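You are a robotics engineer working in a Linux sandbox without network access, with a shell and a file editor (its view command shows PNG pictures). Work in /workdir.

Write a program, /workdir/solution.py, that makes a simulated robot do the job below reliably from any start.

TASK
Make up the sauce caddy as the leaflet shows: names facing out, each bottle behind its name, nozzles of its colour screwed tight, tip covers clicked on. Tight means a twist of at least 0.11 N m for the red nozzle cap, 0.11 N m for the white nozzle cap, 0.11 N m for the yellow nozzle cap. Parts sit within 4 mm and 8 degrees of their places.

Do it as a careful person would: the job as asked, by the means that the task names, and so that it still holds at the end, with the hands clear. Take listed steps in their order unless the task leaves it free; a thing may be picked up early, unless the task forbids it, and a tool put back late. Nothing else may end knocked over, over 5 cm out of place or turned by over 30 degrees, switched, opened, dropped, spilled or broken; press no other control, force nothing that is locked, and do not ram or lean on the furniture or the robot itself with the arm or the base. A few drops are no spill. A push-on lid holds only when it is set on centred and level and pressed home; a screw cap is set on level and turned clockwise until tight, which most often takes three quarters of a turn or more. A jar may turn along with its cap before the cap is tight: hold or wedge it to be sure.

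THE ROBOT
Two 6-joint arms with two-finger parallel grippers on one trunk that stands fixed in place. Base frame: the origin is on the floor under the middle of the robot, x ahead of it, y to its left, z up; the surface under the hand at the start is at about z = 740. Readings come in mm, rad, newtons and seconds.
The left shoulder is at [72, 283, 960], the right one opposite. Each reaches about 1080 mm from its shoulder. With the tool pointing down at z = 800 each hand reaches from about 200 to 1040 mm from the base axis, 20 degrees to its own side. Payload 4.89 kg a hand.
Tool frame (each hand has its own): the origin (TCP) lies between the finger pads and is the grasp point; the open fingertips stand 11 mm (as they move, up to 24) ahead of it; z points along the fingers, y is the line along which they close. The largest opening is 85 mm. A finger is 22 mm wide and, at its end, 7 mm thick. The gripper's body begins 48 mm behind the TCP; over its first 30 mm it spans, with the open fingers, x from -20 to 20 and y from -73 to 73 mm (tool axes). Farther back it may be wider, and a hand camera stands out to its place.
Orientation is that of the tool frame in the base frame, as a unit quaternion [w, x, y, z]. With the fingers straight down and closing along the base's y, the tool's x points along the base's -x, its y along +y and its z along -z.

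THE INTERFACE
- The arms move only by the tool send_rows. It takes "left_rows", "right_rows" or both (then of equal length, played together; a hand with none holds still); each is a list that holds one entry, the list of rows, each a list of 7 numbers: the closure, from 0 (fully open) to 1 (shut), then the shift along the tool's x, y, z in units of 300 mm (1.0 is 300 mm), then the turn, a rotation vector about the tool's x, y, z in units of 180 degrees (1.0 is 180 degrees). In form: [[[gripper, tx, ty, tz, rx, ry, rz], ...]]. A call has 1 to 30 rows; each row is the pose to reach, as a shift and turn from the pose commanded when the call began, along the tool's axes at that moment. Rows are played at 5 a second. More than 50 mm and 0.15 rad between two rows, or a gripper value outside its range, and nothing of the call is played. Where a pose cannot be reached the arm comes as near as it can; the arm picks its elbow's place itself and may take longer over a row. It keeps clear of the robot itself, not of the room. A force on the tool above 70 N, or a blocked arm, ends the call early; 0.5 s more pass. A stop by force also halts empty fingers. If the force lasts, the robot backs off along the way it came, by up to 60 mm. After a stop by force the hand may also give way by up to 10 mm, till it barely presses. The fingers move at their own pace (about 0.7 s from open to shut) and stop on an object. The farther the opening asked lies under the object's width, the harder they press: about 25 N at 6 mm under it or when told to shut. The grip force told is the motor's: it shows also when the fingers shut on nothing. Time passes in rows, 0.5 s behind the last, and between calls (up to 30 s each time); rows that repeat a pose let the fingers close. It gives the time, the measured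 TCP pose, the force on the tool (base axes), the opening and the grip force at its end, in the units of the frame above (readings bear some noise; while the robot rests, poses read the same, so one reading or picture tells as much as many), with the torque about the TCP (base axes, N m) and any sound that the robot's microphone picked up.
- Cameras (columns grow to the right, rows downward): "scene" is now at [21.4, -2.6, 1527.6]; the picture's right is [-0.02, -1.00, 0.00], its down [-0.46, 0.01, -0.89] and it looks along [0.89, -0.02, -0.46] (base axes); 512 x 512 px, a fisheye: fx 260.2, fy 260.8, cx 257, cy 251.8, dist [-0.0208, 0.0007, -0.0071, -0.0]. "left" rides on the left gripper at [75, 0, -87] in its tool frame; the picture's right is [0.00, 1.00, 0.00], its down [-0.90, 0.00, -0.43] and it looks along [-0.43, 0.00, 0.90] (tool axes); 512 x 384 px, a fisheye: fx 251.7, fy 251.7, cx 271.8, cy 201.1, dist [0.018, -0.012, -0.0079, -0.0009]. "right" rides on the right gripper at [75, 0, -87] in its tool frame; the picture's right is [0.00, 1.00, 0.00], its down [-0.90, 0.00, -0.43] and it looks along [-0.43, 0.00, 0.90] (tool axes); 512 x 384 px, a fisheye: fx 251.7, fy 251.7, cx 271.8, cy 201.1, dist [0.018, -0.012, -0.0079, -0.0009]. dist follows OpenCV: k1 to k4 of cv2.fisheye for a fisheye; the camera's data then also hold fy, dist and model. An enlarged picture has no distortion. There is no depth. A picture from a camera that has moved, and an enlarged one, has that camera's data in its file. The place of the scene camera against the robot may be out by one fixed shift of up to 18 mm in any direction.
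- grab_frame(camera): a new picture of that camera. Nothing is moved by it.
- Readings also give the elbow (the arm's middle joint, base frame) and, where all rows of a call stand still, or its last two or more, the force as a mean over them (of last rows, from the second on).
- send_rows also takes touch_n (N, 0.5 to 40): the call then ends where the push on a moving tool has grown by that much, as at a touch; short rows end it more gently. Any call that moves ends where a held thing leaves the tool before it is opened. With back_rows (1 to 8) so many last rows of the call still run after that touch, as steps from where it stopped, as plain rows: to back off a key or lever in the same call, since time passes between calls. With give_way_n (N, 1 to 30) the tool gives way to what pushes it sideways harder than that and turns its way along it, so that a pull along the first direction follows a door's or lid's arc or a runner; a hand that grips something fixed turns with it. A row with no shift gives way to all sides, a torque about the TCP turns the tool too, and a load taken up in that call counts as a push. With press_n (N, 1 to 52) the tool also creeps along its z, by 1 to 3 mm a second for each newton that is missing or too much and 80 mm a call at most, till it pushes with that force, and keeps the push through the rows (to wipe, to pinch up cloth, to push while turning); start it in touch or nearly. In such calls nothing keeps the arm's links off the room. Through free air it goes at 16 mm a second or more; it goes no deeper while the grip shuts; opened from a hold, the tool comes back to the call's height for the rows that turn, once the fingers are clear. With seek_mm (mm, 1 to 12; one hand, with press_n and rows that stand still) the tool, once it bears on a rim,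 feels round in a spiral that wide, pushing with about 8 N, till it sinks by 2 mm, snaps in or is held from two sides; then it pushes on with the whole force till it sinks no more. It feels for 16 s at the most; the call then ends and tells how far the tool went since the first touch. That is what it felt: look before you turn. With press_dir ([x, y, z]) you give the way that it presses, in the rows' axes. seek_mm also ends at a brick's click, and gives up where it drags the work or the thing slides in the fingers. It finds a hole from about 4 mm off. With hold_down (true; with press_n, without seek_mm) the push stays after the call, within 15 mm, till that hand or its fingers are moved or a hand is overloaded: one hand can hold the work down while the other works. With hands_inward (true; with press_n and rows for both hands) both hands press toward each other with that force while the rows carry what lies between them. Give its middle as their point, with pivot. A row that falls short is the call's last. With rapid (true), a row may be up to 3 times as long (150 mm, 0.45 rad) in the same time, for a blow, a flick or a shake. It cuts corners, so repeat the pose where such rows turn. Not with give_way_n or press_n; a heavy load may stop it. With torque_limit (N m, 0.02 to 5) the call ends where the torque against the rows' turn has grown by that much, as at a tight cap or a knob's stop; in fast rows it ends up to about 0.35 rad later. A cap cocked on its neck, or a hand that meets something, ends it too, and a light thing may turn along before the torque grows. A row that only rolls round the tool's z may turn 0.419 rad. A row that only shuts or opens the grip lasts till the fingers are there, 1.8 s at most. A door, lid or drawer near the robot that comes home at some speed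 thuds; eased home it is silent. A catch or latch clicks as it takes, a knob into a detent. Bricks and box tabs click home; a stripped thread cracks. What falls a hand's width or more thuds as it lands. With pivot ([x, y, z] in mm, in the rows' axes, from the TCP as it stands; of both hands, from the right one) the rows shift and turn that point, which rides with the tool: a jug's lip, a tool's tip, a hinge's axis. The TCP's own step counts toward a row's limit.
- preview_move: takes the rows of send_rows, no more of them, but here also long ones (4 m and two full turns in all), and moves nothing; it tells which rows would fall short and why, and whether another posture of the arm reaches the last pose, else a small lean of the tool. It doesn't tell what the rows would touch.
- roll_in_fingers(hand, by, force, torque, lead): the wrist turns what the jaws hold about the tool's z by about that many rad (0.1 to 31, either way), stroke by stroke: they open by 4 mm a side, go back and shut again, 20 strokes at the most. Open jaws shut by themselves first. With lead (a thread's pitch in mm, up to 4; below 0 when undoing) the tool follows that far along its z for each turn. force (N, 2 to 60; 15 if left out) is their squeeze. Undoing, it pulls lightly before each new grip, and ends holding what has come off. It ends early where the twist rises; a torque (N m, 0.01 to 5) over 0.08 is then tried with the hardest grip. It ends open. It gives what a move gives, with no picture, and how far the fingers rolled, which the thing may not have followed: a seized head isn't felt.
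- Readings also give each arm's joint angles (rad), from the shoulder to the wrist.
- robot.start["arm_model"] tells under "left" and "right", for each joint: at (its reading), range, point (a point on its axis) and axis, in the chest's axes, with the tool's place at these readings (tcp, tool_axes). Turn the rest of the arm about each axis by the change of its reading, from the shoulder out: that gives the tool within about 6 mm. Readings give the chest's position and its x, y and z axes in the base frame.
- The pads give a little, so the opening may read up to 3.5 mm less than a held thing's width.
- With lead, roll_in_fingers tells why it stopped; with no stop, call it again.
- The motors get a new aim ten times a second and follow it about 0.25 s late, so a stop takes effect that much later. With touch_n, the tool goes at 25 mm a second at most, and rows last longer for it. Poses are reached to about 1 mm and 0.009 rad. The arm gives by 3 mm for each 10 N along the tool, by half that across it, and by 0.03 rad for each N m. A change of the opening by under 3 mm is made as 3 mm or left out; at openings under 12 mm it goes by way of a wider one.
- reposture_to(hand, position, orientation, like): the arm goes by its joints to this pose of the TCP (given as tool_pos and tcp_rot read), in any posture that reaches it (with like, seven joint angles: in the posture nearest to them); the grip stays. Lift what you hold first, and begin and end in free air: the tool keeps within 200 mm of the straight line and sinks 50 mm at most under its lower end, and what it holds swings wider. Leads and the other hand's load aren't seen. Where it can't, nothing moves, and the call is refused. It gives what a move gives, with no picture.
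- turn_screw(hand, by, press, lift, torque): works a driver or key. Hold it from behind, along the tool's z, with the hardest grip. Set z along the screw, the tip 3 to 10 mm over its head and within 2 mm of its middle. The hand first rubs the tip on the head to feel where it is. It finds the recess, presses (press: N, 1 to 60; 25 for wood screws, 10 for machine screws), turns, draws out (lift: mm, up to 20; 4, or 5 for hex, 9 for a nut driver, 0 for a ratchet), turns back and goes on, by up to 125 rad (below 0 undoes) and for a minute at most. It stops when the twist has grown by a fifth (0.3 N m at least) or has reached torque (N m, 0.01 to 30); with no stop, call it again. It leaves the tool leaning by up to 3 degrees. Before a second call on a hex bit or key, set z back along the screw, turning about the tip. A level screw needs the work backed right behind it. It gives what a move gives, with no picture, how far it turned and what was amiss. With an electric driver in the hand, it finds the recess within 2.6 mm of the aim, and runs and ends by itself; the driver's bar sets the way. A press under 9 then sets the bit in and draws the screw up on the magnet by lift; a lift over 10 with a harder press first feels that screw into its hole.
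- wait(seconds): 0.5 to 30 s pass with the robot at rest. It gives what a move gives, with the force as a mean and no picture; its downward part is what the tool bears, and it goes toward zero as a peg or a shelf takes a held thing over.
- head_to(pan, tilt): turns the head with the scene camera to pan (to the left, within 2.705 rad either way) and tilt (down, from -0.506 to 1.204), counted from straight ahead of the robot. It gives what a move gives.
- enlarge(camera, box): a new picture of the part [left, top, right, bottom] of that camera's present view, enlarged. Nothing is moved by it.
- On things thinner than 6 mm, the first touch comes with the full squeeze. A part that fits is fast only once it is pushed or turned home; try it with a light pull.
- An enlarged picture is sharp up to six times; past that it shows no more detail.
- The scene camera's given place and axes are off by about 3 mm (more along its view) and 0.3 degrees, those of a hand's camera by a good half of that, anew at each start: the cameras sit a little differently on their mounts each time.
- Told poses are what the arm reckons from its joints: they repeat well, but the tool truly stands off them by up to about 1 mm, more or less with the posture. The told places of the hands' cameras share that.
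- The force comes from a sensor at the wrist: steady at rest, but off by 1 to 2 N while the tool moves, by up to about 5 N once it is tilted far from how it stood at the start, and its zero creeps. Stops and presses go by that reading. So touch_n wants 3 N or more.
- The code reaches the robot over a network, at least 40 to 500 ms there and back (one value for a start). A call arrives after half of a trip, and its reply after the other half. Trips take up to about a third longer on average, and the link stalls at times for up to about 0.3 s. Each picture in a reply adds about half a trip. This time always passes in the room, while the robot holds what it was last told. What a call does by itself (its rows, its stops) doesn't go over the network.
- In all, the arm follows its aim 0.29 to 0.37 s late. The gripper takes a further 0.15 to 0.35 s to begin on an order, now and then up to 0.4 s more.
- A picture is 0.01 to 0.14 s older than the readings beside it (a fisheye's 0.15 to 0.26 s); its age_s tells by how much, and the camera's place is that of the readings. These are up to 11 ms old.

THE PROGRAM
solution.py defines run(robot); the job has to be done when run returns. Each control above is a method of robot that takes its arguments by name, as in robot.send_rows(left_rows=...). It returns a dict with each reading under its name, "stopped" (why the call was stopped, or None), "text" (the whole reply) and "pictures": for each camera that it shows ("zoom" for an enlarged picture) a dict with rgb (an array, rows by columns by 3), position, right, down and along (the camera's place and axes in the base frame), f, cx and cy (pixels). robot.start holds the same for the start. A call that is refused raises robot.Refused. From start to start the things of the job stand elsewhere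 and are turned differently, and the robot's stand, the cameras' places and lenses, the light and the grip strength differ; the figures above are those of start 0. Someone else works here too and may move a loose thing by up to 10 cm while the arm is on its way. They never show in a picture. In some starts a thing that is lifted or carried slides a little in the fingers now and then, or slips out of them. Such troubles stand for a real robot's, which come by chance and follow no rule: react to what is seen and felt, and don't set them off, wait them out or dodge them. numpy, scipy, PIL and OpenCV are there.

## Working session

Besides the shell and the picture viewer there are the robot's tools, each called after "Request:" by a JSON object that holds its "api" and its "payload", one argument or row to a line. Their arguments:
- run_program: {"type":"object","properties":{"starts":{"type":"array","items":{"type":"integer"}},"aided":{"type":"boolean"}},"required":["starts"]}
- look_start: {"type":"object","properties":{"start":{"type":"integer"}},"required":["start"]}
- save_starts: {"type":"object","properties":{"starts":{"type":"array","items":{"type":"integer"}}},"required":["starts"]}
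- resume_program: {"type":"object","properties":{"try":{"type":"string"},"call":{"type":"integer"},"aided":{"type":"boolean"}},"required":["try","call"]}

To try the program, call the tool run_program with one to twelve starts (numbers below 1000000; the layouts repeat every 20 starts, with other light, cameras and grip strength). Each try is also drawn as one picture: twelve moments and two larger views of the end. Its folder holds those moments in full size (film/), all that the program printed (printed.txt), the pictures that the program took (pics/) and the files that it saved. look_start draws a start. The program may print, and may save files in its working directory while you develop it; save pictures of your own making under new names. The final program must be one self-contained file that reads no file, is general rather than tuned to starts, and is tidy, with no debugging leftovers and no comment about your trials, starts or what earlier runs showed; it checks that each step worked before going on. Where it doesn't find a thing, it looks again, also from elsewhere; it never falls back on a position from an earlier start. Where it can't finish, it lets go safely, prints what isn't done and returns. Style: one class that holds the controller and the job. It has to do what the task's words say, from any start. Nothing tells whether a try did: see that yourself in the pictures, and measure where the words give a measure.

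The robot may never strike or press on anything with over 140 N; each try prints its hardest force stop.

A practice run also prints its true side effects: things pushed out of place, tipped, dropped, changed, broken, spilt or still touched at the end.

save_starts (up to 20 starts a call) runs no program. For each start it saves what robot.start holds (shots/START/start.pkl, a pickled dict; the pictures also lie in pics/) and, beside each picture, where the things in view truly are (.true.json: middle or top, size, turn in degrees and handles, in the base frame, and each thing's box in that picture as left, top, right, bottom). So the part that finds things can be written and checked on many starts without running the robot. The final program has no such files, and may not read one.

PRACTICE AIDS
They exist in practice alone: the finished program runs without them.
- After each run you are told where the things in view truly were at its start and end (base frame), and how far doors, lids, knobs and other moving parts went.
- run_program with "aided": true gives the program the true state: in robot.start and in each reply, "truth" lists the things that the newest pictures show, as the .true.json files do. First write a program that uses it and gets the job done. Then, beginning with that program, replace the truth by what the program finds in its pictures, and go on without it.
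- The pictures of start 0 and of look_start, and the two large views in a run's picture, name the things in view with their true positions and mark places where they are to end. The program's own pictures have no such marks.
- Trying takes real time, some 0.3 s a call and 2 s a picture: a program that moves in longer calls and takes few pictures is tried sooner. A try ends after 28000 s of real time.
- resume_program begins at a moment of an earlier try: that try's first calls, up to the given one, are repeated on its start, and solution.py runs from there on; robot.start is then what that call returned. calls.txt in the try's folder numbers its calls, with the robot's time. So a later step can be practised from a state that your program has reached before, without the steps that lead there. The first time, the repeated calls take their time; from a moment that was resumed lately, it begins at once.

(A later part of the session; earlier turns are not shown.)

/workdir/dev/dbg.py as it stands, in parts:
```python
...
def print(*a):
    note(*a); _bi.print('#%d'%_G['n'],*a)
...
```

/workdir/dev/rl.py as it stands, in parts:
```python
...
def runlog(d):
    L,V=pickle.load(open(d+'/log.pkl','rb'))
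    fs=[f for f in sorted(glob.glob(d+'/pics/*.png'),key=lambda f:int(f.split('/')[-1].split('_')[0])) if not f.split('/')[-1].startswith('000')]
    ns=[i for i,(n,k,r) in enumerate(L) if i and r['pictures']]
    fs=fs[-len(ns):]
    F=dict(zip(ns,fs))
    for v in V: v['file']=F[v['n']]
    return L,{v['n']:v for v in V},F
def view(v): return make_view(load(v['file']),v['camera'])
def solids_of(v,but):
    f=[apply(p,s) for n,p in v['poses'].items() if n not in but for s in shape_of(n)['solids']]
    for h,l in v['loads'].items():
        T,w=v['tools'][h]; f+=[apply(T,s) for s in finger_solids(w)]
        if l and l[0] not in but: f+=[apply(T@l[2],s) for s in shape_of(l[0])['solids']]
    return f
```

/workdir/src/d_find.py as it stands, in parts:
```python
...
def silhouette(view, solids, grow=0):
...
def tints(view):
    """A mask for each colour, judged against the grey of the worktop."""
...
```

```bash
cd /workdir; sed -n 330,670p src/f_job.py
```

```text
        self.remember(name, pose)
        return True

    def face_of(self, view, pose):
        """The true pose of a strip that was fitted as a plain board: it still runs the way it did, and its labels may show."""
        middle = pose_at(middle_of(STRIP))
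        poses = [pose @ middle @ pose_at(yaw=yaw, pitch=pitch) @ inv(middle) for yaw in (0, 180) for pitch in (0, 180)]
        poses = [each for each in poses if each[:3, 0] @ self.strip_ran > 0]
        if abs(pose[2, 2]) > 0.7:
            return min(poses, key=lean_of)
        face_up, face_down = sorted(poses, key=lambda each: each[2, 1])
        labels = silhouette(view, [apply(face_up, label) for label in LABELS["solids"]])
        return face_up if np.mean((tints(view)["red"] | tints(view)["yellow"])[labels]) > 0.15 else face_down

    def read_names(self, view, pose):
        """Which hole of the caddy belongs to which colour: the strip's labels have the sauces' colours."""
        labels = [silhouette(view, [apply(pose, label)]) for label in LABELS["solids"]]
        order = max(itertools.permutations(COLOURS),
                    key=lambda order: sum(tints(view)[colour][label].sum() for colour, label in zip(order, labels)))
        self.holes = {colour: (k - 1) * HOLE_PITCH for k, colour in enumerate(order)}

    def locate(self, name, overview=None):
        """Find a thing: where it was last seen, from the head, and last by sweeping the worktop with the hands."""
        if self.holder_of(name):
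            self.lay_aside(self.holder_of(name))
        last = self.poses.get(name)
        if last is not None and self.inspect(name, last):
            return
        if name != "caddy":
            self.poses.pop(name, None)
        around = (last if last is not None else self.poses.get("caddy", pose_at((700, 0, 0))))[:3, 3]
        spots = sorted(lattice((540, 840), (-450, -150, 150, 450), (TABLE,)), key=lambda spot: norm((spot - around)[:2]))
        views = itertools.chain([overview or self.overview()], (self.view_from_above(spot, 260, 290) for spot in spots))
        for view in filter(None, views):
            pose, score = detect(view, name, self.solids(self.hidden_from(name)), dropped=name in self.dropped)
            note_pose(self, "search", name, pose, score)  #D
            if score > 0.35 and self.inspect(name, pose):
                return
        raise Trouble(f"the {name} is nowhere to be seen", name)

    def survey(self):
        for hand in HANDS:
            self.follow(hand, [stance_of(hand, self.tool(hand)), stance_of(hand, PARKED[hand])])
        for hand in HANDS:
            self.calibrate(hand)
        view = self.overview()
        for name in ["strip", "leaflet", "caddy"] + PARTS:
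            pose, score = detect(view, name, self.solids())
            note_pose(self, "overview", name, pose, score)  #D
            if score > 0.35:
                self.remember(name, pose)
        rough = dict(self.poses)
        for name in sorted(["strip", "caddy"] + PARTS, key=lambda name: -rough.get(name, pose_at((0, -900, 0)))[1, 3]):
            self.locate(name, view)
        if "leaflet" in rough:
            errors = [centre_of(name, self.poses[name]) - centre_of(name, rough[name]) for name in rough if name != "leaflet"]
            self.poses["leaflet"] = shifted(rough["leaflet"], np.median(errors, 0))

    # -------------------------------------------------------------- handling

    def grasps(self, name, pose, lift=None, righting=False):
        """The best way for each hand and hold to have the part at that pose in the fingers."""
        grip, frame, best = grip_of(name, pose), frame_of(name, pose), {}
        turns = [turn for turn in range(0, 360, 180 if name == "strip" else 10) if abs((frame @ pose_at(yaw=turn))[2, 1]) < 0.07]
        for k, (tilt, x, z, extra) in enumerate(grip.holds + grip.righting * righting):
            hold = tool_at((x, 0, z), 0, tilt) @ pose_at((0, 0, -tip_ahead(grip.width)))
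            tools = np.array([frame @ pose_at(yaw=turn) @ hold for turn in turns])
            for hand in HANDS:
                costs = self.costs(hand, tools, grip.opening, (lift or grip.lift) * UP, but=[name]) + extra
                for cost, turn, tool in zip(costs, turns, tools):
                    key = hand, (k, turn if name == "strip" else 0)
                    if cost < best.get(key, [np.inf])[0]:
                        best[key] = Grasp(cost, *key, tool)
        return list(best.values())

    @staticmethod
    def pair(picks, places):
        """The cheapest grasp among the picks that one of the places goes with, and what both cost."""
        pairs = [(pick.cost + place.cost, pick) for pick in picks for place in places if pick[1:3] == place[1:3]]
        return min(pairs, key=lambda pair: pair[0], default=(np.inf, None))

    def free_spots(self, name, near):
        """Free spots amid the things, spread out, those near the given point first."""
        amid = cv2.convexHull(np.float32(self.seen_at))
        spots = np.array([spot for spot in lattice(range(450, 900, 25), range(-425, 426, 25), (TABLE,))
                          if cv2.pointPolygonTest(amid, tuple(spot[:2]), True) > -15])
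        probes = np.c_[spots + 10 * UP, np.full(len(spots), 45)][:, None]
        gaps = np.min([gap_to(probes, shape_of(other), pose) for other, pose in self.poses.items() if other != name], 0)
        chosen = []
        for k in np.argsort(norm((spots - near)[:, :2], axis=1) / 6 + norm(spots[:, :2] - (620, 0), axis=1) / 18 - gaps):
            if gaps[k] > 0 and all(norm(spots[k] - spot) > 70 for spot in chosen):
                chosen.append(spots[k])
        return chosen[:24]

    def halts(self, name, near):
        """Poses in which the part may be let go at free spots, each with the pose in which it then comes to rest."""
        stances = [(np.eye(4), np.eye(4))]
        if kind_of(name) == "cover":
            stances += [(stance, stance) for stance in fallen(name, (90, -90))]
        elif kind_of(name) == "cap":
            stances += [(grounded(name, pose_at(yaw=yaw, pitch=38)), np.eye(4)) for yaw in (0, 90, 180, 270)]
        elif name == "strip":
            stances = [(stance, stance) for stance in [pose_at(yaw=90)] + fallen(name, (90,))]
        return [(shifted(stance, spot), shifted(rest, spot)) for spot in self.free_spots(name, near) for stance, rest in stances]

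    def pick(self, name, grasp):
        hand, pose = grasp.hand, self.poses[name]
        grip, hold, shape = grip_of(name, pose), inv(frame_of(name, pose)) @ grasp.tool, shape_of(name)
        self.set_opening(hand, 85)
        self.travel(hand, shifted(grasp.tool, grip.lift * UP))
        view = self.look(hand, centre_of(name, pose), 18 + norm(middle_of(shape) - np.vstack(shape["solids"]), axis=1).max())
        pose, match = self.fit([view], name, pose, search=6, spread=1.5)
        note_pose(self, "pick", name, pose, match)  #D
        if match < 0.55:
            raise Trouble(f"the {name} is not where it was", name)
        self.remember(name, pose)
        tool = frame_of(name, pose) @ hold
        self.set_opening(hand, grip.opening)
        self.settle(hand, shifted(tool, 12 * UP), 15.0)
        self.touch(hand, -12 * UP, 6)
        if self.tool(hand)[2, 3] < tool[2, 3] + 2.5:
            self.set_opening(hand, 0)
        if abs(self.width(hand) - grip.width) > min(3.5, grip.width / 2):
            self.set_opening(hand, grip.opening)
            self.rise(hand, grip.lift)
            raise Trouble(f"the fingers missed the {name}", name)
        self.hold(hand, name, grip, grasp.hold, self.poses.pop(name))
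        self.rise(hand, 42 if grip is GRIPS["strip"] else 26)

    def hold(self, hand, name, grip, hold, pose):
        self.loads[hand] = Load(name, grip, hold, pinched(name, inv(self.tool(hand)) @ pose), self.width(hand))

    def release(self, hand):
        """Let go of the load where it is, and go up from it."""
        load, self.loads[hand] = self.loads[hand], None
        self.set_opening(hand, load.grip.opening)
        self.rise(hand, load.grip.lift)

    def held_pose(self, hand):
        return self.tool(hand) @ self.loads[hand].pose

    def holder_of(self, name):
        return next((hand for hand, load in self.loads.items() if load and load.name == name), None)

    def tool_for(self, hand, goal):
        """The tool pose that brings the load to the goal; a round part may end up turned about its axis."""
        if self.loads[hand].name != "strip":
            goal = shifted(swung(self.held_pose(hand), 2, goal[:3, 2]), (goal - self.held_pose(hand))[:3, 3])
        return goal @ inv(self.loads[hand].pose)

    def refit_load(self, hand, view):
        """Measure how the load sits in the fingers now: it may have slid down and swung about the pads."""
        load, tool, pose = self.loads[hand], self.tool(hand), self.held_pose(hand)
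        shape, closing = shape_of(load.name), tool[:3, 1]
        ahead = np.cross(closing, UP)
        shifts, turns, slides = [3 * UP, 0.4 * closing, 0.4 * ahead], [1.5 * closing, 0.2 * ahead], (0, -1, -2, -3, -4, 1)
        if load.name == "strip":
            shifts, turns, slides = [2 * ahead, 0.3 * closing], [0.2 * UP], (0, -1.5, 1.5, -3, 3)
        freedoms = freedoms_of(pose, shifts, turns, apply(tool, (0, 0, tip_ahead(self.width(hand)) - 8)))
        blockers = self.solids(but=[load.name, *self.poses])
        fits = [refine([view], shape, pose @ nudge(slid * freedoms[0]), freedoms, blockers) for slid in slides]
        pose, match = max(fits, key=lambda fit: fit[1] + 0.05 * (fit is fits[0]))
        note("in hand", load.name, "moved", (pose - self.held_pose(hand))[:3, 3], lean_of(pose), np.array([f[1] for f in fits]))  #D
        if match < 0.45:
            raise Trouble(f"the {load.name} is not in the fingers as it should be", load.name)
        self.loads[hand] = load._replace(pose=inv(tool) @ pose)

    def put_down(self, hand):
        """Feel for the worktop with the load, if it is still in the fingers, and let go."""
        name = self.loads[hand].name
        if self.width(hand) > 1.5:
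            self.touch(hand, (TABLE - 6 - bottom_of(name, self.held_pose(hand))) * UP, 3.5)
        self.poses[name] = grounded(name, self.held_pose(hand), TABLE)
        self.dropped.add(name)
        if name == "strip":
            self.strip_ran = self.poses[name][:3, 0]
        self.release(hand)

    def lay_aside(self, hand):
        """Put down a load that may hang lower than it did: straight down if there is room, else at a free spot."""
        load, tool, held = self.loads[hand], self.tool(hand), self.held_pose(hand)
        down = np.array([shifted(tool, share * (TABLE - bottom_of(load.name, held)) * UP) for share in np.linspace(0, 1, 9)])
        _, gaps, heights = self.room(hand, down, load.grip.opening, load)
        if self.width(hand) > 1.5 and (gaps.min() < 6 or heights.min() < -16):
            self.rise(hand, load.grip.lift - 15)
            self.loads[hand] = load._replace(pose=inv(self.tool(hand)) @ held, width=self.width(hand))
            places = (place for pose, _ in self.halts(load.name, held[:3, 3]) if grip_of(load.name, pose) is load.grip
                      for place in self.grasps(load.name, pose, righting=True) if place[1:3] == (hand, load.hold))
            for place in itertools.islice(places, 1):
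                self.travel(hand, shifted(place.tool, (load.grip.lift + 10) * UP))
            self.loads[hand] = self.loads[hand]._replace(pose=load.pose)
        self.put_down(hand)

    def relay(self, name, picks, places, limit):
        """Move the part to a spot, or set it upright, if picking it up from there is easier; tells whether it did."""
        best = limit, None, None
        for pose, rest in self.halts(name, self.poses[name][:3, 3]):
            stops = self.grasps(name, pose, righting=True)
            first, pick = self.pair(picks, stops)
            cost = first + 1 + self.pair(self.grasps(name, rest), places)[0] if first < best[0] else np.inf
            if cost < best[0]:
                best = cost, pick, self.pair(stops, [pick])[1]
            if best[0] < min(limit, 6):
                break
        _, pick, stop = best
        if pick:
            note("relay", name, best[0], stop.tool[:3, 3], pick.hand, pick.hold, stance_of(pick.hand, pick.tool))  #D
            self.pick(name, pick)
            self.travel(pick.hand, shifted(stop.tool, 26 * UP))
            self.put_down(pick.hand)
            self.locate(name)
        return bool(pick)

    def shunts(self, name):
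        """Ways to slide a part over the worktop, pinched anyhow or under the fingertips: cost, hand, opening and stances."""
        pose, kind = self.poses[name], kind_of(name)
        centre, axis = centre_of(name, pose), pose[:3, 0 if kind == "strip" else 2]
        points = [centre + along * axis for along in {"strip": (0, -70, 70), "bottle": (-10, -45, 25)}.get(kind, (0,))]
        yaws = heading_of(axis) + np.arange(0, 360, 180 if kind == "bottle" else 20)
        for opening, rise, pinch in SHUNTS[kind]:
            tools = np.array([tool_at(point + rise * UP, yaw, tilt) @ pose_at((0, 0, -tip_ahead(opening)))
                              for point in points for yaw in yaws for tilt in (0, 15, 30, 42)])
            for hand in HANDS:
                costs = self.costs(hand, tools, opening, 45 * UP, but=[name]) + np.resize((0, 0.5, 1, 1.5), len(tools))
                if np.isinf(costs.min()):
                    continue
                tool = tools[costs.argmin()]
                load, start = Load(name, None, None, inv(tool) @ pose, 0), stance_of(hand, tool)
                for by, turn in itertools.product(np.vstack([ring(far, 0, 12) for far in (35, 75, 130)]),
                                                  (0, 50, -50, 100, -100, 150, -150) if pinch else (0,)):
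                    way = np.linspace(start, start + (*by, turn, 0), 9)
                    strain, gaps, _ = self.room(hand, tools_of(way), opening, load, but=[name])
                    if np.isfinite(strain.max()) and gaps.min() > min(2, gaps[0]) - 1:
                        cost = costs.min() + strain[-1] - gaps[-1] / 5 + norm(way[-1, :2] - (650, 0)) / 50 + abs(turn) / 100
                        yield cost + norm(by) / 100 + 3 * (not pinch), hand, opening, pinch, way

    def shunt(self, name, places):
        """Slide a part that no hold suits as it lies to a spot, and a heading, where one does."""
        pose = self.poses[name]
        wanted = places + [stop for halt, _ in self.halts(name, pose[:3, 3])[:20] for stop in self.grasps(name, halt, righting=True)]
        options = sorted(self.shunts(name), key=lambda option: option[0])
        if not options:
            raise Trouble(f"no hand can get at the {name}", name)

        def outcome(way):
            first, last = tools_of(way[[0, -1]])
            return last @ inv(first) @ pose

        helpful = (each for each in options[:150] if self.pair(self.grasps(name, outcome(each[-1]), righting=True), wanted)[0] < 12)
        _, hand, opening, pinch, way = next(helpful, options[0])
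        note("shunt", name, hand, opening, way[0], way[-1] - way[0])  #D
        tool = tools_of(way[0])[0]
        self.set_opening(hand, opening)
        self.travel(hand, shifted(tool, 45 * UP))
        self.settle(hand, shifted(tool, 14 * UP), 15.0)
        self.touch(hand, (-14 if pinch else -22) * UP, 4)
        if pinch:
            self.set_opening(hand, 0)
        way[:, 2] = self.tool(hand)[2, 3] + pinch
        self.poses[name] = outcome(way)
        self.dropped.add(name)
        self.follow(hand, way, pace=8)
        self.set_opening(hand, opening)
        self.rise(hand, 45)
        self.locate(name)

    def plan_hand_over(self, places):
        """How to pinch the flat strip, where to hold it up on end, and the place that the other hand's hold goes with."""
        pose, seat, best = self.poses["strip"], self.poses["caddy"] @ SLOT, (np.inf, None, None, None)
        for pick in self.grasps("strip", pose, righting=True):
            load = Load("strip", GRIPS["flat strip"], pick.hold, inv(pick.tool) @ pose, 55)
            tilt = tilt_of(pick.tool) - tilt_of(frame_of("strip", pose) @ tool_at((0, 0, 0), pick.hold[1])) + 90
            givers = tools_of(np.array([(*spot, yaw, tilt) for spot in lattice((600, 700, 800), (-120, 0, 120), (970, 1030, 1090))
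                                        for yaw in range(-90, 91, 15)], float))
            strain, gaps, heights = self.room(pick.hand, givers, 55, load, but=["strip"])
            for place in (place for place in places if place.hand != pick.hand):
                takers = givers @ load.pose @ inv(seat) @ place.tool
                reach, *spare = self.room(place.hand, takers, 40, but=["strip"])
                costs = np.where(np.min([gaps, heights, *spare], 0) > 25, pick.cost + place.cost + strain + reach, np.inf)
                k = costs.argmin()
                giving, taking = self.balls(pick.hand, givers[k:k + 1], 70)[1], self.balls(place.hand, takers[k:k + 1], 40)[1]
                if costs[k] < best[0] and gap_between(taking, giving[0])[0] > 8:
                    best = costs[k], pick, givers[k], place
        return best[1:]

    def hand_over_strip(self, pick, meeting, place):
        """Pinch the flat strip across its width, hold it up on end, and take it by its faces with the other hand."""
        giver, taker = pick.hand, place.hand
        note("hand over", giver, pick.hold, stance_of(giver, pick.tool), stance_of(giver, meeting), place.hold)  #D
        self.pick("strip", pick)
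        self.travel(giver, shifted(pick.tool, 90 * UP))
        self.travel(giver, meeting)
        tool = self.held_pose(giver) @ inv(self.poses["caddy"] @ SLOT) @ place.tool
        self.set_opening(taker, 40)
        self.travel(taker, tool @ pose_at((0, 0, -50)), alone=False)
        note_close(self, giver)  #D
        self.settle(taker, tool @ pose_at((0, 0, -25)), 10.0)
        met = self.touch(taker, 25 * tool[:3, 2], 4)
        pose, load, self.loads[giver] = self.held_pose(giver), self.loads[giver], None
        if not met:
            self.set_opening(taker, 0)
        if abs(self.width(taker) - GRIPS["strip"].width) < 2:
            self.hold(taker, "strip", GRIPS["strip"], place.hold, pose)
            self.set_opening(giver, 75)
            self.straight(giver, self.tool(giver) @ pose_at((0, 0, -50)))
        else:
            self.loads[giver] = load
            self.set_opening(taker, 40)
            self.straight(taker, tool @ pose_at((0, 0, -50)))
            raise Trouble("the other hand missed the strip", "strip")

    def fetch(self, name, places):
        """Have the part in the fingers in a way that one of the places goes with, regrasping it if need be."""
        if not places:
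            raise Trouble(f"no hand reaches the place of the {name}", "caddy")
        for _ in range(7):
            hand = self.holder_of(name)
            suits = [place for place in places if hand and place[1:3] == (hand, self.loads[hand].hold)]
            if suits:
                return min(suits, key=lambda place: place.cost)
            if hand:
                self.locate(name)
            if is_flat(name, self.poses[name]):
                plan = self.plan_hand_over(places)
                if plan[0]:
                    self.hand_over_strip(*plan)
                    continue
            picks = self.grasps(name, self.poses[name], righting=True)
            cost, pick = (np.inf, None) if is_flat(name, self.poses[name]) else self.pair(picks, places)
            note("fetch", name, cost, pick and (pick.hand, pick.hold, stance_of(pick.hand, pick.tool)))  #D
            if cost > 5 and name != "strip" and self.relay(name, picks, places, cost):
                continue
            if pick:
                self.pick(name, pick)
            else:
                self.shunt(name, places)
        raise Trouble(f"the {name} could not be taken in a way that suits its place")
```

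```bash
cd /workdir; cat src/g_steps.py; cat dev/t_insp.py dev/drop.py dev/dbg.py dev/vt.py dev/rl.py mkd.sh
```

```text
    # -------------------------------------------------------------- the leaflet's steps

    def refit_caddy(self, view):
        pose, match = self.fit([view], "caddy", self.poses["caddy"], search=5, spread=1.5)
        note_pose(self, "refit", "caddy", pose, match)  #D
        if match < 0.5:
            raise Trouble("the caddy is not where it was", "caddy")
        self.remember("caddy", pose)

    def mount(self, hand, seat):
        name = self.loads[hand].name
        self.mounted.add(name)
        self.poses[name] = seat
        self.release(hand)

    def square_strip(self, hand):
        """Level the strip by setting it down on the caddy's top, and measure there how the two lie."""
        ridge = pose_at((0, -33, CADDY_HEIGHT))
        self.travel(hand, self.tool_for(hand, shifted(self.poses["caddy"] @ ridge, 20 * UP)))
        self.refit_caddy(self.look(hand, apply(self.poses["caddy"] @ ridge, (0, 0, 30)), 190))
        self.settle(hand, self.tool_for(hand, shifted(self.poses["caddy"] @ ridge, 10 * UP)), 10.0)
        if not self.touch(hand, -16 * UP, 8, pace=3.0):
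            raise Trouble("the strip did not meet the caddy's top", "caddy")
        held = self.held_pose(hand)
        level = pose_at((*held[:2, 3], TABLE + CADDY_HEIGHT), yaw_of(held))
        self.loads[hand] = self.loads[hand]._replace(pose=pinched("strip", inv(self.tool(hand)) @ level))
        self.rise(hand, 4)
        view = self.look(hand, apply(level, (0, 0, 30)), 190)
        self.refit_load(hand, view)
        self.refit_caddy(view)

    def slide_in_strip(self):
        """Lay the strip's lower edge against the caddy's front, over the clips, and slide it down along it."""
        hand = self.fetch("strip", self.grasps("strip", self.poses["caddy"] @ SLOT, lift=60)).hand
        for aside in (0, 1.3, -1.3, 2.6, -2.6):
            self.square_strip(hand)
            slot = self.poses["caddy"] @ SLOT
            for offset in ((aside, -3, 43), (aside, -3, 35)):
                self.settle(hand, self.tool_for(hand, slot @ pose_at(offset)), 8.0)
            self.straight(hand, self.tool_for(hand, slot @ pose_at((aside, 1.8, 35))), 2.0)
            note_close(self, hand)  #D
            self.touch(hand, -40 * UP, 7)
            self.refit_caddy(self.look(hand, apply(slot, (0, 0, 50)), 190))
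            ends = apply(inv(self.poses["caddy"] @ SLOT) @ self.held_pose(hand), [(-104, 0, 0), (104, 0, 0)])
            note("strip down", ends.ravel())  #D
            if np.abs(ends[:, 1:]).max() < 3:
                return self.mount(hand, self.poses["caddy"] @ SLOT)
            self.rise(hand, 59 - ends[:, 2].mean())
        raise Trouble("the strip does not go in behind the clips", "caddy")

    def stand_bottle(self, colour):
        name, hole = f"{colour} bottle", pose_at((self.holes[colour], 0, HOLE_FLOOR))
        place = self.fetch(name, self.grasps(name, self.poses["caddy"] @ hole))
        hand = place.hand
        self.travel(hand, shifted(place.tool, 64 * UP))
        view = self.look(hand, apply(self.poses["caddy"] @ hole, (0, 0, 75)), 105)
        self.refit_load(hand, view)
        self.refit_caddy(view)
        goal = self.poses["caddy"] @ hole
        self.settle(hand, self.tool_for(hand, shifted(goal, 45 * UP)), 10.0)
        self.touch(hand, -51 * UP, 5)
        note("bottle down", (inv(goal) @ self.held_pose(hand))[:3, 3])  #D
        if self.held_pose(hand)[2, 3] > goal[2, 3] + 12:
            self.rise(hand, goal[2, 3] + 64 - self.held_pose(hand)[2, 3])
            raise Trouble(f"the {name} caught on the rim of its hole", name)
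        self.mount(hand, goal)

    def plan_twisting(self, hand, bottle):
        """How the other hand holds the bottle, and the range of yaw that this leaves the hand on the cap."""
        other, foot = other_hand(hand), self.poses[bottle][:3, 3]
        place = foot + (CAP_SEAT + 2.5 + tip_ahead(GRIPS["cap"].width)) * UP
        away = place[:2] - shoulder_of(hand)[:2]
        yaws = heading_of(away) + np.arange(180, -181, -10)
        tools = np.array([tool_at(place, yaw) for yaw in yaws])
        costs = self.costs(hand, tools, 54, 45 * UP, but=[bottle])
        balls = self.balls(hand, tools, 54)[1]
        holds = np.array([tool_at(foot + height * UP, yaw, tilt) @ pose_at((0, 0, -8))
                          for height in (76, 86, 96) for tilt in (50, 58, 66, 74) for yaw in range(0, 360, 6)])
        strains = self.costs(other, holds, 60, -HOLD_WAY * holds[:, :3, 2], but=[bottle])
        best = np.inf, None, None
        for k in np.argsort(strains)[:min(150, np.isfinite(strains).sum())]:
            free = np.isfinite(costs) & (gap_between(balls, self.balls(other, holds[k:k + 1], 60)[1][0]) > 4)
            run = max((list(run) for ok, run in itertools.groupby(range(len(yaws)), free.__getitem__) if ok), key=len, default=[])
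            if len(run) > 6 and strains[k] + costs[run].min() + 30 / len(run) < best[0]:
                best = strains[k] + costs[run].min() + 30 / len(run), holds[k], tools[run]
        return best

    def hold_bottle(self, hand, name, tool):
        view = self.look(hand, apply(self.poses[name], (0, 0, 85)), 60)
        pose, match = self.fit([view], name, self.poses[name], search=4, spread=1.0)
        note_pose(self, "hold", name, pose, match)  #D
        aside = (pose - self.poses[name])[:3, 3] @ tool[:3, 1]
        self.settle(hand, tool @ pose_at((0, aside, -25)), 10.0)
        if self.touch(hand, 25 * tool[:3, 2], 6):
            raise Trouble(f"the fingers met something beside the {name}", "caddy")
        self.set_opening(hand, 0)
        if abs(self.width(hand) - GRIPS["bottle"].width) > 3.5:
            raise Trouble(f"the fingers missed the {name}", "caddy")

    def roll(self, hand, angle, pace, **options):
        """Turn the tool clockwise about its own axis; tells why it stopped, if it did."""
        rows = int(abs(angle) / pace) + 1
        shares = np.minimum(np.arange(1, rows + 3) / rows, 1)
        return self.send(hand, np.outer(shares, (0, 0, 0, 0, 0, np.radians(angle))), **options)

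    def regrip(self, hand, first, angle=0.0):
        """Let go of the cap and take it anew, that far clockwise from the yaw first; gives the twist read while open."""
        load, self.loads[hand] = self.loads[hand], None
        gripping = self.tool(hand)
        by = angle - ((first - yaw_of(gripping) + 30) % 360 - 30)
        self.set_opening(hand, 54)
        self.roll(hand, by, 22)
        self.settle(hand, gripping @ pose_at(yaw=by))
        idle = self.state[hand + "_ft_torque"][2]
        self.set_opening(hand, 0)
        self.loads[hand] = load._replace(width=self.width(hand))
        return idle

    def square_up(self, hand, bottle, upright):
        """Let the cap settle on the neck and take it anew, square and centred on the bottle's axis."""
        load, self.loads[hand] = self.loads[hand], None
        cap = pose_at((*bottle[:2, 3], (self.tool(hand) @ load.pose)[2, 3]))
        self.set_opening(hand, 54)
        self.settle(hand, tool_at(apply(cap, (0, 0, 2.5 + tip_ahead(load.grip.width))), yaw_of(upright)), 10.0)
        self.set_opening(hand, 0)
        self.hold(hand, load.name, load.grip, load.hold, cap)

    def tighten(self, hand, idle):
        """Turn on in small steps; tells whether the cap stands a twist well over the one asked for."""
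        twists = []
        while len(twists) < 12 and not (twists and twists[-1] > TIGHT_NM):
            self.roll(hand, 4, 5)
            twists.append(self.state[hand + "_ft_torque"][2] - idle)
        note("twists", np.array(twists))  #D
        return twists[-1] > TIGHT_NM or np.median(twists[-5:]) > SNUG_NM

    def screw_down(self, hand, bottle, stroke):
        """Turn the cap till it is tight. If it binds before it is down, it sits cocked and is taken off again."""
        first, strokes = yaw_of(self.tool(hand)), 0
        while strokes * stroke < 1500:
            strokes += 1
            stopped = self.roll(hand, stroke, 9, press_n=6, torque_limit=SNUG_NM)
            height = self.held_pose(hand)[2, 3] - bottle[2, 3]
            note("stroke", (first - yaw_of(self.tool(hand)) + 30) % 360 - 30, height)  #D
            idle = self.regrip(hand, first)
            if stopped:
                if not self.tighten(hand, idle):
                    self.regrip(hand, first)
                elif height < CAP_SEAT + 3.5:
                    return True
                else:
                    break
        for _ in range(strokes + 1):
            self.regrip(hand, first, stroke)
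            self.roll(hand, -stroke, 15)
        return False

    def screw_on_cap(self, colour):
        name, bottle = f"{colour} cap", f"{colour} bottle"
        plans = {hand: self.plan_twisting(hand, bottle) for hand in HANDS}
        note("plans", {h: (p[0], p[1] is not None and (stance_of(HANDS[h == HANDS[0]], p[1]), len(p[2]))) for h, p in plans.items()})  #D
        place = self.fetch(name, [Grasp(cost, hand, (0, 0), sweep[0]) for hand, (cost, _, sweep) in plans.items() if cost < np.inf])
        hand, other = place.hand, other_hand(place.hand)
        _, hold, sweep = plans[hand]
        self.travel(hand, shifted(place.tool, 42 * UP))
        self.set_opening(other, 60)
        self.travel(other, hold @ pose_at((0, 0, -HOLD_WAY)), alone=False)
        try:
            self.hold_bottle(other, bottle, hold)
            view = self.look(hand, apply(self.poses[bottle], (0, 0, 145)), 60)
            self.refit_load(hand, view)
            pose, match = self.fit([view], bottle, self.poses[bottle], search=4, spread=1.5)
            note_pose(self, "neck", bottle, pose, match)  #D
            self.settle(hand, self.tool_for(hand, pose @ pose_at((0, 0, BOTTLE_HEIGHT + 3))), 10.0)
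            self.touch(hand, -20 * UP, 4, pace=3.0)
            note("cap on", (inv(pose) @ self.held_pose(hand))[:3, 3])  #D
            self.square_up(hand, pose, sweep[0])
            if not self.screw_down(hand, pose, min(240, 10 * (len(sweep) - 1))):
                self.rise(hand, 35)
                raise Trouble(f"the {name} does not screw down", name)
            note_tight(self, hand, other, colour)  #D
            self.mount(hand, self.poses[bottle] @ pose_at((0, 0, CAP_SEAT)))
        finally:
            self.set_opening(other, 60)
            self.straight(other, self.tool(other) @ inv(pose_at((0, 0, HOLD_WAY + (inv(hold) @ self.tool(other))[2, 3]))))

    def click_on_cover(self, colour):
        """Find the nozzle from two heights, feel for it with the cover's mouth, and press the cover home."""
        name, cap = f"{colour} cover", f"{colour} cap"
        place = self.fetch(name, self.grasps(name, self.poses[cap] @ pose_at((0, 0, COVER_SEAT)), lift=64))
        hand, views = place.hand, []
        for height in (64, 26):
            self.travel(hand, shifted(place.tool, height * UP))
            views.append(self.look(hand, apply(self.poses[cap], (0, 0, 18 + height / 2 + 8)), 30 + 0.7 * height))
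        self.refit_load(hand, views[-1])
        pose, match = self.fit(views, cap, self.poses[cap], search=4, spread=1.0)
        note_pose(self, "nozzle", cap, pose, match)  #D
        if match < 0.5:
            raise Trouble(f"the {cap} is not where it was", "caddy")
        ahead = np.cross(self.tool(hand)[:3, 1], UP)
        for aside in (0, 2, -2, 4, -4, 6, -6):
            self.settle(hand, self.tool_for(hand, shifted(pose, (CAP_HEIGHT + 4) * UP + aside * ahead)), 10.0)
            touched = self.touch(hand, (COVER_SEAT - CAP_HEIGHT - 7) * UP, 4, pace=2.0)
            height = (self.held_pose(hand) - pose)[2, 3]
            note("cover on", (inv(pose) @ self.held_pose(hand))[:3, 3])  #D
            if touched and height < COVER_SEAT + 6 and not self.heard("snap"):
                self.send(hand, np.zeros((6, 6)), press_n=12, press_dir=(-self.tool(hand)[2, :3]).tolist())
                note("cover pressed", (inv(pose) @ self.held_pose(hand))[:3, 3])  #D
            if self.heard("snap"):
                return self.mount(hand, pose @ pose_at((0, 0, COVER_SEAT)))
            self.rise(hand, CAP_HEIGHT + 4 - (self.held_pose(hand) - pose)[2, 3])
            if height < COVER_SEAT + 6:
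                break
        self.rise(hand, 12)
        raise Trouble(f"the {name} did not click on", name)

    # -------------------------------------------------------------- the whole job

    def persist(self, step, *arguments):
        """Do a step, and after a trouble find what was lost and do it again."""
        lost = []
        for attempts_left in reversed(range(7)):
            try:
                while lost:
                    self.locate(lost[0])
                    lost.pop(0)
                return step(*arguments)
            except Trouble as trouble:
                print(f"Trouble: {trouble}.")
                if not attempts_left:
                    raise
                lost = list(dict.fromkeys([*trouble.lost, *lost]))

    def work(self):
        self.persist(self.survey)
        self.persist(self.slide_in_strip)
        for step in (self.stand_bottle, self.screw_on_cap, self.click_on_cover):
            for colour in self.holes:
                self.persist(step, colour)
        for hand in HANDS:
            self.park(hand)


def run(robot):
    CaddyMaker(robot).work()
# replay inspect() on logged views: t_insp.py name run:n ...
import sys,time; sys.path.insert(0,'/workdir/dev')
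from rl import *
exec(open('/workdir/src/g_steps.py').read().split('def run(')[0].replace('\n    #','\nclass _X:\n    #',1)) if 0 else None
def note(*a): print('   ',*a)
def note_pose(s,tag,name,pose,*a):
    t=s.T.get(name); print('   ',tag,centre_of(name,pose).round(1),'x %.1f lean %.0f'%(heading_of(pose[:3,0]),lean_of(pose)),*[np.round(x,2) for x in a],'TRUE',t and (t['centre'],t['yaw'],t['tilt']))
class R: start={}
class P(CaddyMaker):
    def __init__(s,v):
        super().__init__(R()); s.v=v; s.poses=dict(v['poses']); s.T=v['truth']; s.w=view(v)
    def tool(s,h): return s.v['tools'][h][0]
    def width(s,h): return s.v['tools'][h][1]
    def view_from_above(s,*a): return s.w
name=sys.argv[1]; ims=[]
for a in sys.argv[2:]:
    r,n=a.split(':'); L,V,F=runlog('/workdir/runs/'+r); v=V[int(n)]; p=P(v); p.dropped.add(name); p.strip_ran=-Y; t=time.time(); print(a)
    ok=p.inspect(name,v['poses'][name]); print('    ->',ok,'%.1fs'%(time.time()-t),'y axis',p.poses[name][:3,1].round(2),'z',p.poses[name][:3,2].round(2))
    ims.append(cv2.resize(draw(p.w,[(shape_of(name),p.poses[name])]),(480,480)))
ims+=[ims[0]*0]*(-len(ims)%3); cv2.imwrite('/workdir/v/m.png',np.vstack([np.hstack(ims[k:k+3]) for k in range(0,len(ims),3)])[...,::-1])
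# practice only: let parts go on the way
_follow=CaddyMaker.follow
def _dropping(s,hand,way,pace=40):
    load=s.loads[hand]; way=np.array(way)
    if not hasattr(s,'rng'): s.rng=np.random.default_rng(int(abs(s.robot.start['left_tool_pos'][0])*10)+SEED); s.todo=list(DROPS)
    if load and load.name in s.todo and norm((way[-1]-way[0])[:3])>60 and lean_of(s.held_pose(hand))<20:
        s.todo.remove(load.name); k=max(2,int(len(way)*s.rng.uniform(0.15,0.6 if 'bottle' in load.name else 1.0)))
        calls=list(paced(way[:k+1],22))
        for i,tools in enumerate(calls):
            back=inv(s.tool(hand)); steps=[step_of(back@t) for t in tools]
            if i==len(calls)-1 and 'bottle' not in load.name:
                steps=steps[:max(2,len(steps)-2)]
                rows=[[1.0 if j<len(steps)-4 else float(1-(load.width+10)/85),*(x[:3]/300).tolist(),*(x[3:]/np.pi).tolist()] for j,x in enumerate(steps)]
                s.state=s.robot.send_rows(**{hand+'_rows':[rows]})
            else: s.send(hand,steps)
        if 'bottle' in load.name:
            s.straight(hand,s.tool(hand)@pose_at(pitch=s.rng.choice([-35,35]))); s.touch(hand,-70*UP,3)
            s.loads[hand]=None; s.set_opening(hand,80); s.rise(hand,60); s.loads[hand]=load; s.closures[hand]=1.
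        note('DROPPED',load.name,s.tool(hand)[:3,3])
        s.send(hand,np.zeros((2,6)))
    _follow(s,hand,way,pace)
CaddyMaker.follow=_dropping

# ---- debug wrapper
import pickle as _pk, traceback as _tb
np.set_printoptions(precision=2,suppress=True,linewidth=200)
_G={'n':0,'T':{},'log':[],'views':[]}
def _f(a):
    if isinstance(a,(float,np.floating)): return '%.2f'%a
    return str(a).replace('np.float64','')
import builtins as _bi
_NOTES=[]
def note(*a): _NOTES.append(' '.join(['#%d'%_G['n'],*map(_f,a)]))
def print(*a):
    note(*a); _bi.print('#%d'%_G['n'],*a)
def _short(n): return {'sauce caddy':'caddy','name strip':'strip','drying rest':'rest'}.get(n) or n.replace(' sauce','').replace(' nozzle','').replace(' tip','')
def _tpose(t):
    c=np.array(t['centre'],float); k=_short(t['name']).split()[-1]
    if k=='cover' and t['tilt']>45: return pose_at(c,t['yaw'],90)@pose_at((0,0,-9.5))
    return pose_at(c-[0,0,t['size'][2]/2],t['yaw'])@pose_at((0,{'caddy':5,'leaflet':-96.5}.get(k,0),0))
def note_pose(s,tag,name,pose,*a):
    if pose is None: return note(tag,name,'NONE')
    m=middle_of(shape_of(name)); e=''
    if name in _G['T']:
        P=_tpose(_G['T'][name]); e='err %s'%(apply(pose,m)-apply(P,m)).round(1)
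        if ' ' not in name or lean_of(P)>45: e+=' dyaw %.1f'%wrap(yaw_of(pose)-yaw_of(P))
        t=_G['T'][name]
        if t['tilt']>3: e='TRUE %s yaw %s tilt %s err %s'%(t['centre'],t['yaw'],t['tilt'],(apply(pose,m)-t['centre']).round(1))
        if abs(t['tilt']-lean_of(pose))>20: e+=' WRONGLEAN'
    note(tag,name,apply(pose,m).round(1),'yaw %.1f lean %.0f'%(yaw_of(pose),lean_of(pose)),*a,e)
def note_reply(s,h,opt):
    r=s.state; extra=[l.split('; the commanded')[0].replace('the force on the tool changed by as much as was asked','touch')[:160] for l in r['text'].split('\n') if not l.startswith(('left_','right_','chest','head','time_s','hardest press')) and 'joints allow' not in l]
    if opt or extra or r['stopped']: note('  ',h,{k:v for k,v in opt.items() if k!='press_dir'},r[h+'_tool_pos'],'F',r[h+'_contact_force'],'T',r[h+'_ft_torque'],'w',r[h+'_grip_width'],*extra)
def note_view(s,h,C): _G['views'].append(dict(n=_G['n'],hand=h,camera=C,tool=s.tool(h),width=s.width(h),poses=dict(s.poses),loads={k:((v.name,v.hold,v.pose) if v else None) for k,v in s.loads.items()},truth=dict(_G['T']),tools={k:(s.tool(k),s.width(k)) for k in HANDS}))
def note_close(s,h):
    if globals().get('CLOSE'):
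        p=s.robot.grab_frame(camera='scene')['pictures']['scene']; l=apply(inv(camera_of(p)),centre_of(s.loads[h].name,s.held_pose(h))); th=np.arctan2(norm(l[:2]),l[2]); u,v=np.array([p['cx'],p['cy']])+p['f']*th*l[:2]/norm(l[:2])
        s.robot.enlarge(camera='scene',box=[float(u-42),float(v-42),float(u+42),float(v+42)]); s.robot.grab_frame(camera=h)
def note_tight(s,h,o,c):
    T=_G['T']
    if c+' cap' in T: note('  truth cap',T[c+' cap']['centre'],T[c+' cap']['yaw'],'bottle',T[c+' bottle']['yaw'],'holder F',s.state[o+'_contact_force'],s.state[o+'_ft_torque'])
class _Log:
    def __init__(s,r):
        s._r=r; s.start=r.start; s.Refused=r.Refused; s._add('start',{},r.start)
    def _add(s,n,k,r):
        o=dict(r); o['pictures']={c:{k:v for k,v in p.items() if k!='rgb'} for c,p in r.get('pictures',{}).items()}
        _G['log'].append((n,k,o))
        for t in r.get('truth') or []: _G['T'][_short(t['name'])]=t
    def __getattr__(s,n):
        f=getattr(s._r,n)
        def g(**k):
            _G['n']+=1
            r=f(**k); s._add(n,k,r); return r
        return g
_run=run
def run(robot):
    try: _run(_Log(robot))
    except Exception: note(_tb.format_exc()[-1500:]); print(_tb.format_exc().splitlines()[-1])
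    finally: _pk.dump((_G['log'],_G['views']),open('log.pkl','wb')); open('notes.txt','w').write('\n'.join(_NOTES)+'\n')
import sys,glob,pickle; sys.path.insert(0,'/workdir/dev')
import numpy as np
from tools import load,save
np.set_printoptions(precision=2,suppress=True,linewidth=170)
for _f in sorted(glob.glob('/workdir/src/[a-f]_*.py')): exec(compile(open(_f).read(),_f,'exec'))
NOM=pose_at((75,0,-87),0,-25.5)@pose_at(yaw=90)
def draw(view,items,gain=1.2):
    im=np.clip(view['rgb']*gain,0,255).astype(np.uint8).copy()
    for it in items:
        for u,v in contour(view,*it)[1]: im[int(round(v)),int(round(u))]=(0,255,255)
    return im
from vt import *
def runlog(d):
    L,V=pickle.load(open(d+'/log.pkl','rb'))
    fs=[f for f in sorted(glob.glob(d+'/pics/*.png'),key=lambda f:int(f.split('/')[-1].split('_')[0])) if not f.split('/')[-1].startswith('000')]
    ns=[i for i,(n,k,r) in enumerate(L) if i and r['pictures']]
    fs=fs[-len(ns):]
    F=dict(zip(ns,fs))
    for v in V: v['file']=F[v['n']]
    return L,{v['n']:v for v in V},F
def view(v): return make_view(load(v['file']),v['camera'])
def solids_of(v,but):
    f=[apply(p,s) for n,p in v['poses'].items() if n not in but for s in shape_of(n)['solids']]
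    for h,l in v['loads'].items():
        T,w=v['tools'][h]; f+=[apply(T,s) for s in finger_solids(w)]
        if l and l[0] not in but: f+=[apply(T@l[2],s) for s in shape_of(l[0])['solids']]
    return f
#!/bin/bash
# debug build: mkd.sh [extra python lines]
cat src/[a-g]_*.py dev/dbg.py > solution.py; echo "$1" >> solution.py; python -m py_compile solution.py
```

```bash
cd /workdir; sed -i 's/^class R: start={}/import vt; vt.note=note; vt.note_pose=note_pose\nclass R: start={}/' dev/t_insp.py; python dev/t_insp.py strip 016_start3:51 016_start8:54 016_start4:56 016_start5:53 016_start7:53 016_start9:53 015_start6:48
```

```text
016_start3:51
    inspect [ 645.2 -278.4  745.7] x 99.1 lean 124 0.53 [0.86 0.82 0.78 0.75] TRUE ([640.0, -282.0, 742.0], -81.0, 90)
    -> True 7.6s y axis [-0.55 -0.09 -0.83] z [ 0.82  0.13 -0.56]
016_start8:54
    inspect strip not seen 0.34036466
    -> False 7.7s y axis [ 0.55  0.83 -0.  ] z [-0.  0.  1.]
016_start4:56
    inspect strip not seen 0.32689586
    -> False 10.5s y axis [1.   0.02 0.01] z [-0.01 -0.01  1.  ]
016_start5:53
    inspect [ 693.5 -264.6  742.9] x 91.7 lean 86 0.65 [1.   1.   1.   0.86] TRUE ([693.0, -264.0, 742.0], -88.0, 90)
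    -> True 6.0s y axis [-0.07 -0.03  1.  ] z [-1.   -0.03 -0.07]
016_start7:53
    inspect [842.4 -64.9 736.4] x 95.1 lean 96 0.62 [0.95 0.94 0.93 0.86] TRUE ([840.0, -66.0, 747.0], -85.0, 100)
    -> True 5.3s y axis [-0.1   0.02 -0.99] z [ 0.99  0.09 -0.1 ]
016_start9:53
    inspect [ 742.9 -176.9  740. ] x 70.3 lean 84 0.94 [1.   0.98 0.94 0.86] TRUE ([743.0, -177.0, 742.0], -110.0, 90)
    -> True 7.2s y axis [-0.1   0.03  0.99] z [-0.94  0.34 -0.1 ]
015_start6:48
    inspect [783.8 -88.9 748.5] x 75.8 lean 73 0.67 [1.   1.   1.   0.77] TRUE ([783.0, -90.0, 749.0], -104.0, 106)
    -> True 7.4s y axis [-0.28  0.08  0.96] z [-0.93  0.23 -0.29]
```

View /workdir/v/m.png

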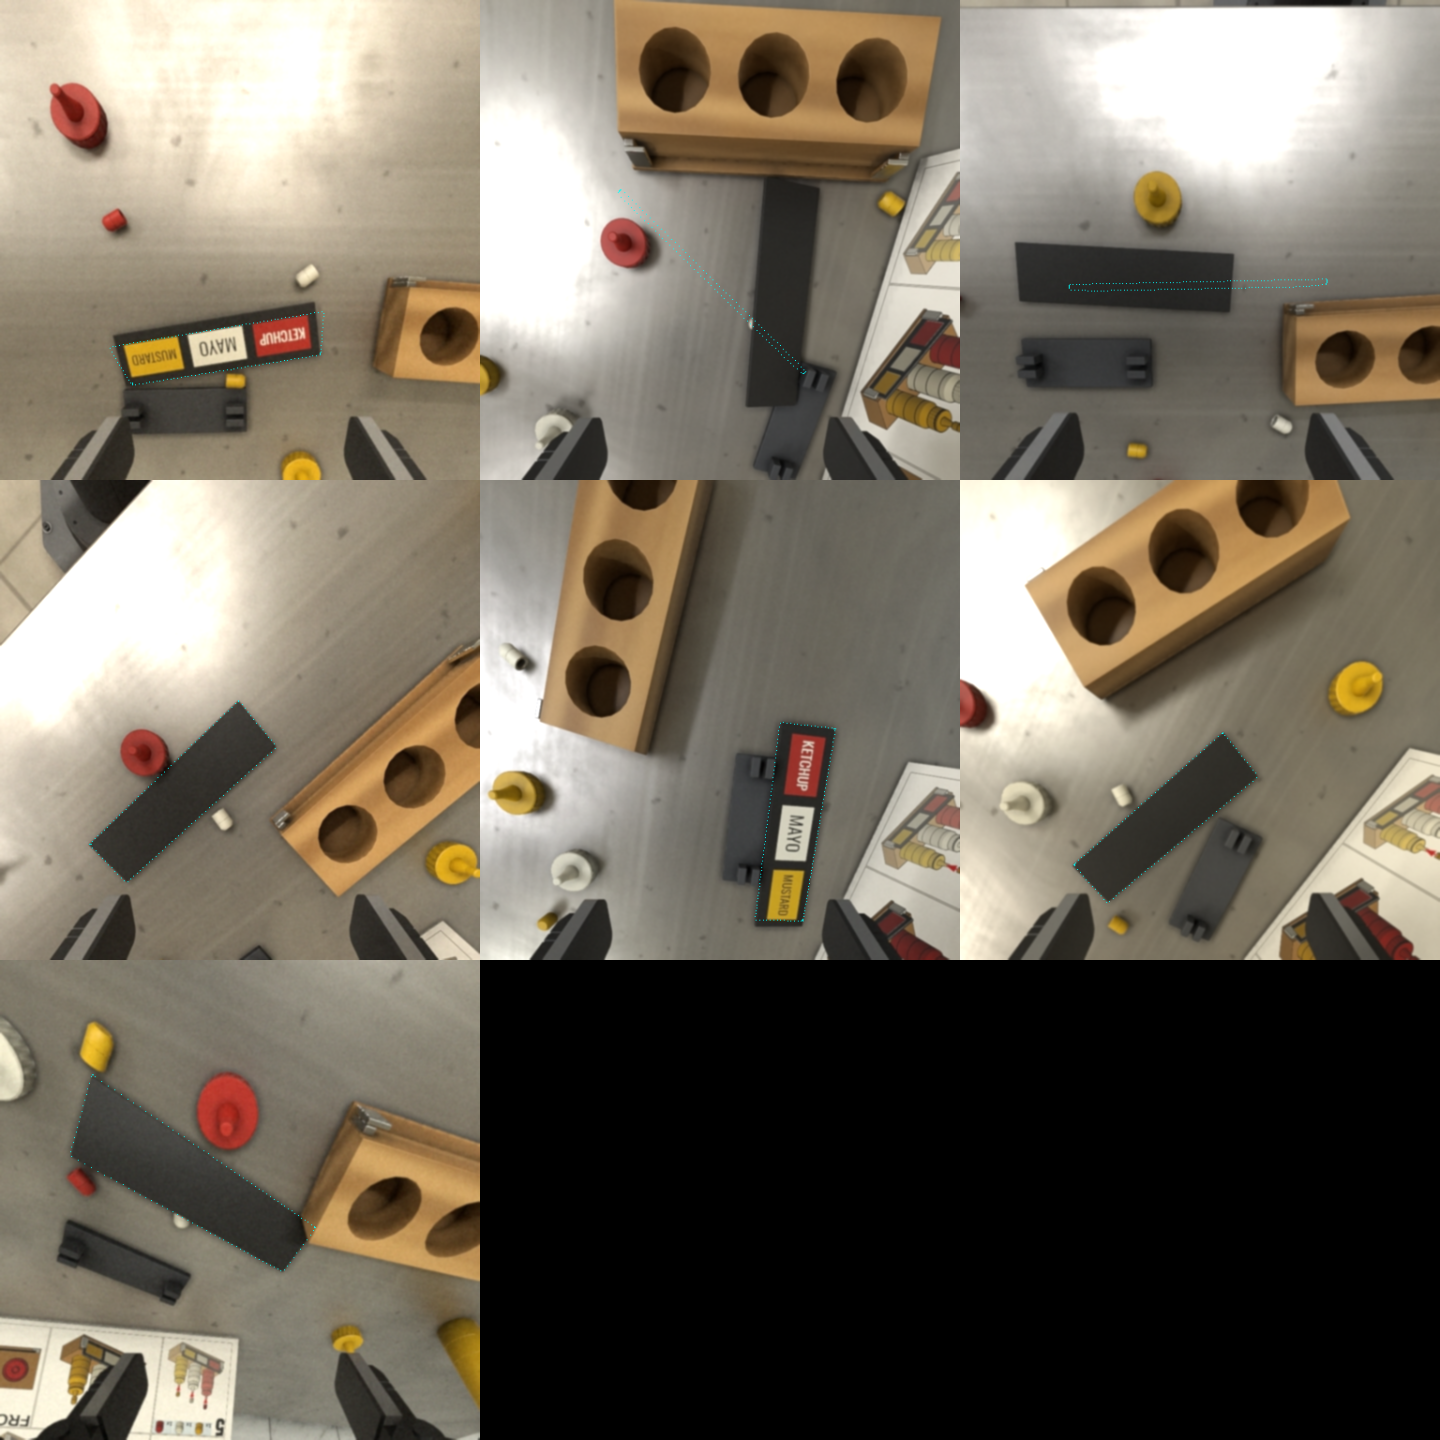

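```bash
cd /workdir; cat > /tmp/t.py <<'E'
import sys; sys.path.insert(0,'/workdir/dev')
from rl import *
ims=[]
for a in ['016_start3:51','016_start8:54','016_start4:56']:
    r,n=a.split(':'); L,V,F=runlog('/workdir/runs/'+r); v=V[int(n)]; w=view(v); m=tints(w)
    free=~silhouette(w,solids_of(v,['strip']),3)
    print(a,w['rgb'].shape,w['f'],v['truth']['strip']['centre'],v['truth']['strip']['yaw'],v['truth']['strip']['tilt'])
    ims.append(cv2.resize((np.dstack([m['dark'],m['grey']*0.5,1-free])*255).astype(np.uint8),(480,480)))
cv2.imwrite('/workdir/v/m.png',np.hstack(ims)[...,::-1])
E
python /tmp/t.py
```

```text
016_start3:51 (512, 512, 3) 333.7 [640.0, -282.0, 742.0] -81.0 90
016_start8:54 (512, 512, 3) 331.3 [824.0, -62.0, 755.0] -84.0 73
016_start4:56 (512, 512, 3) 334.7 [651.0, -330.0, 742.0] -93.0 90
```

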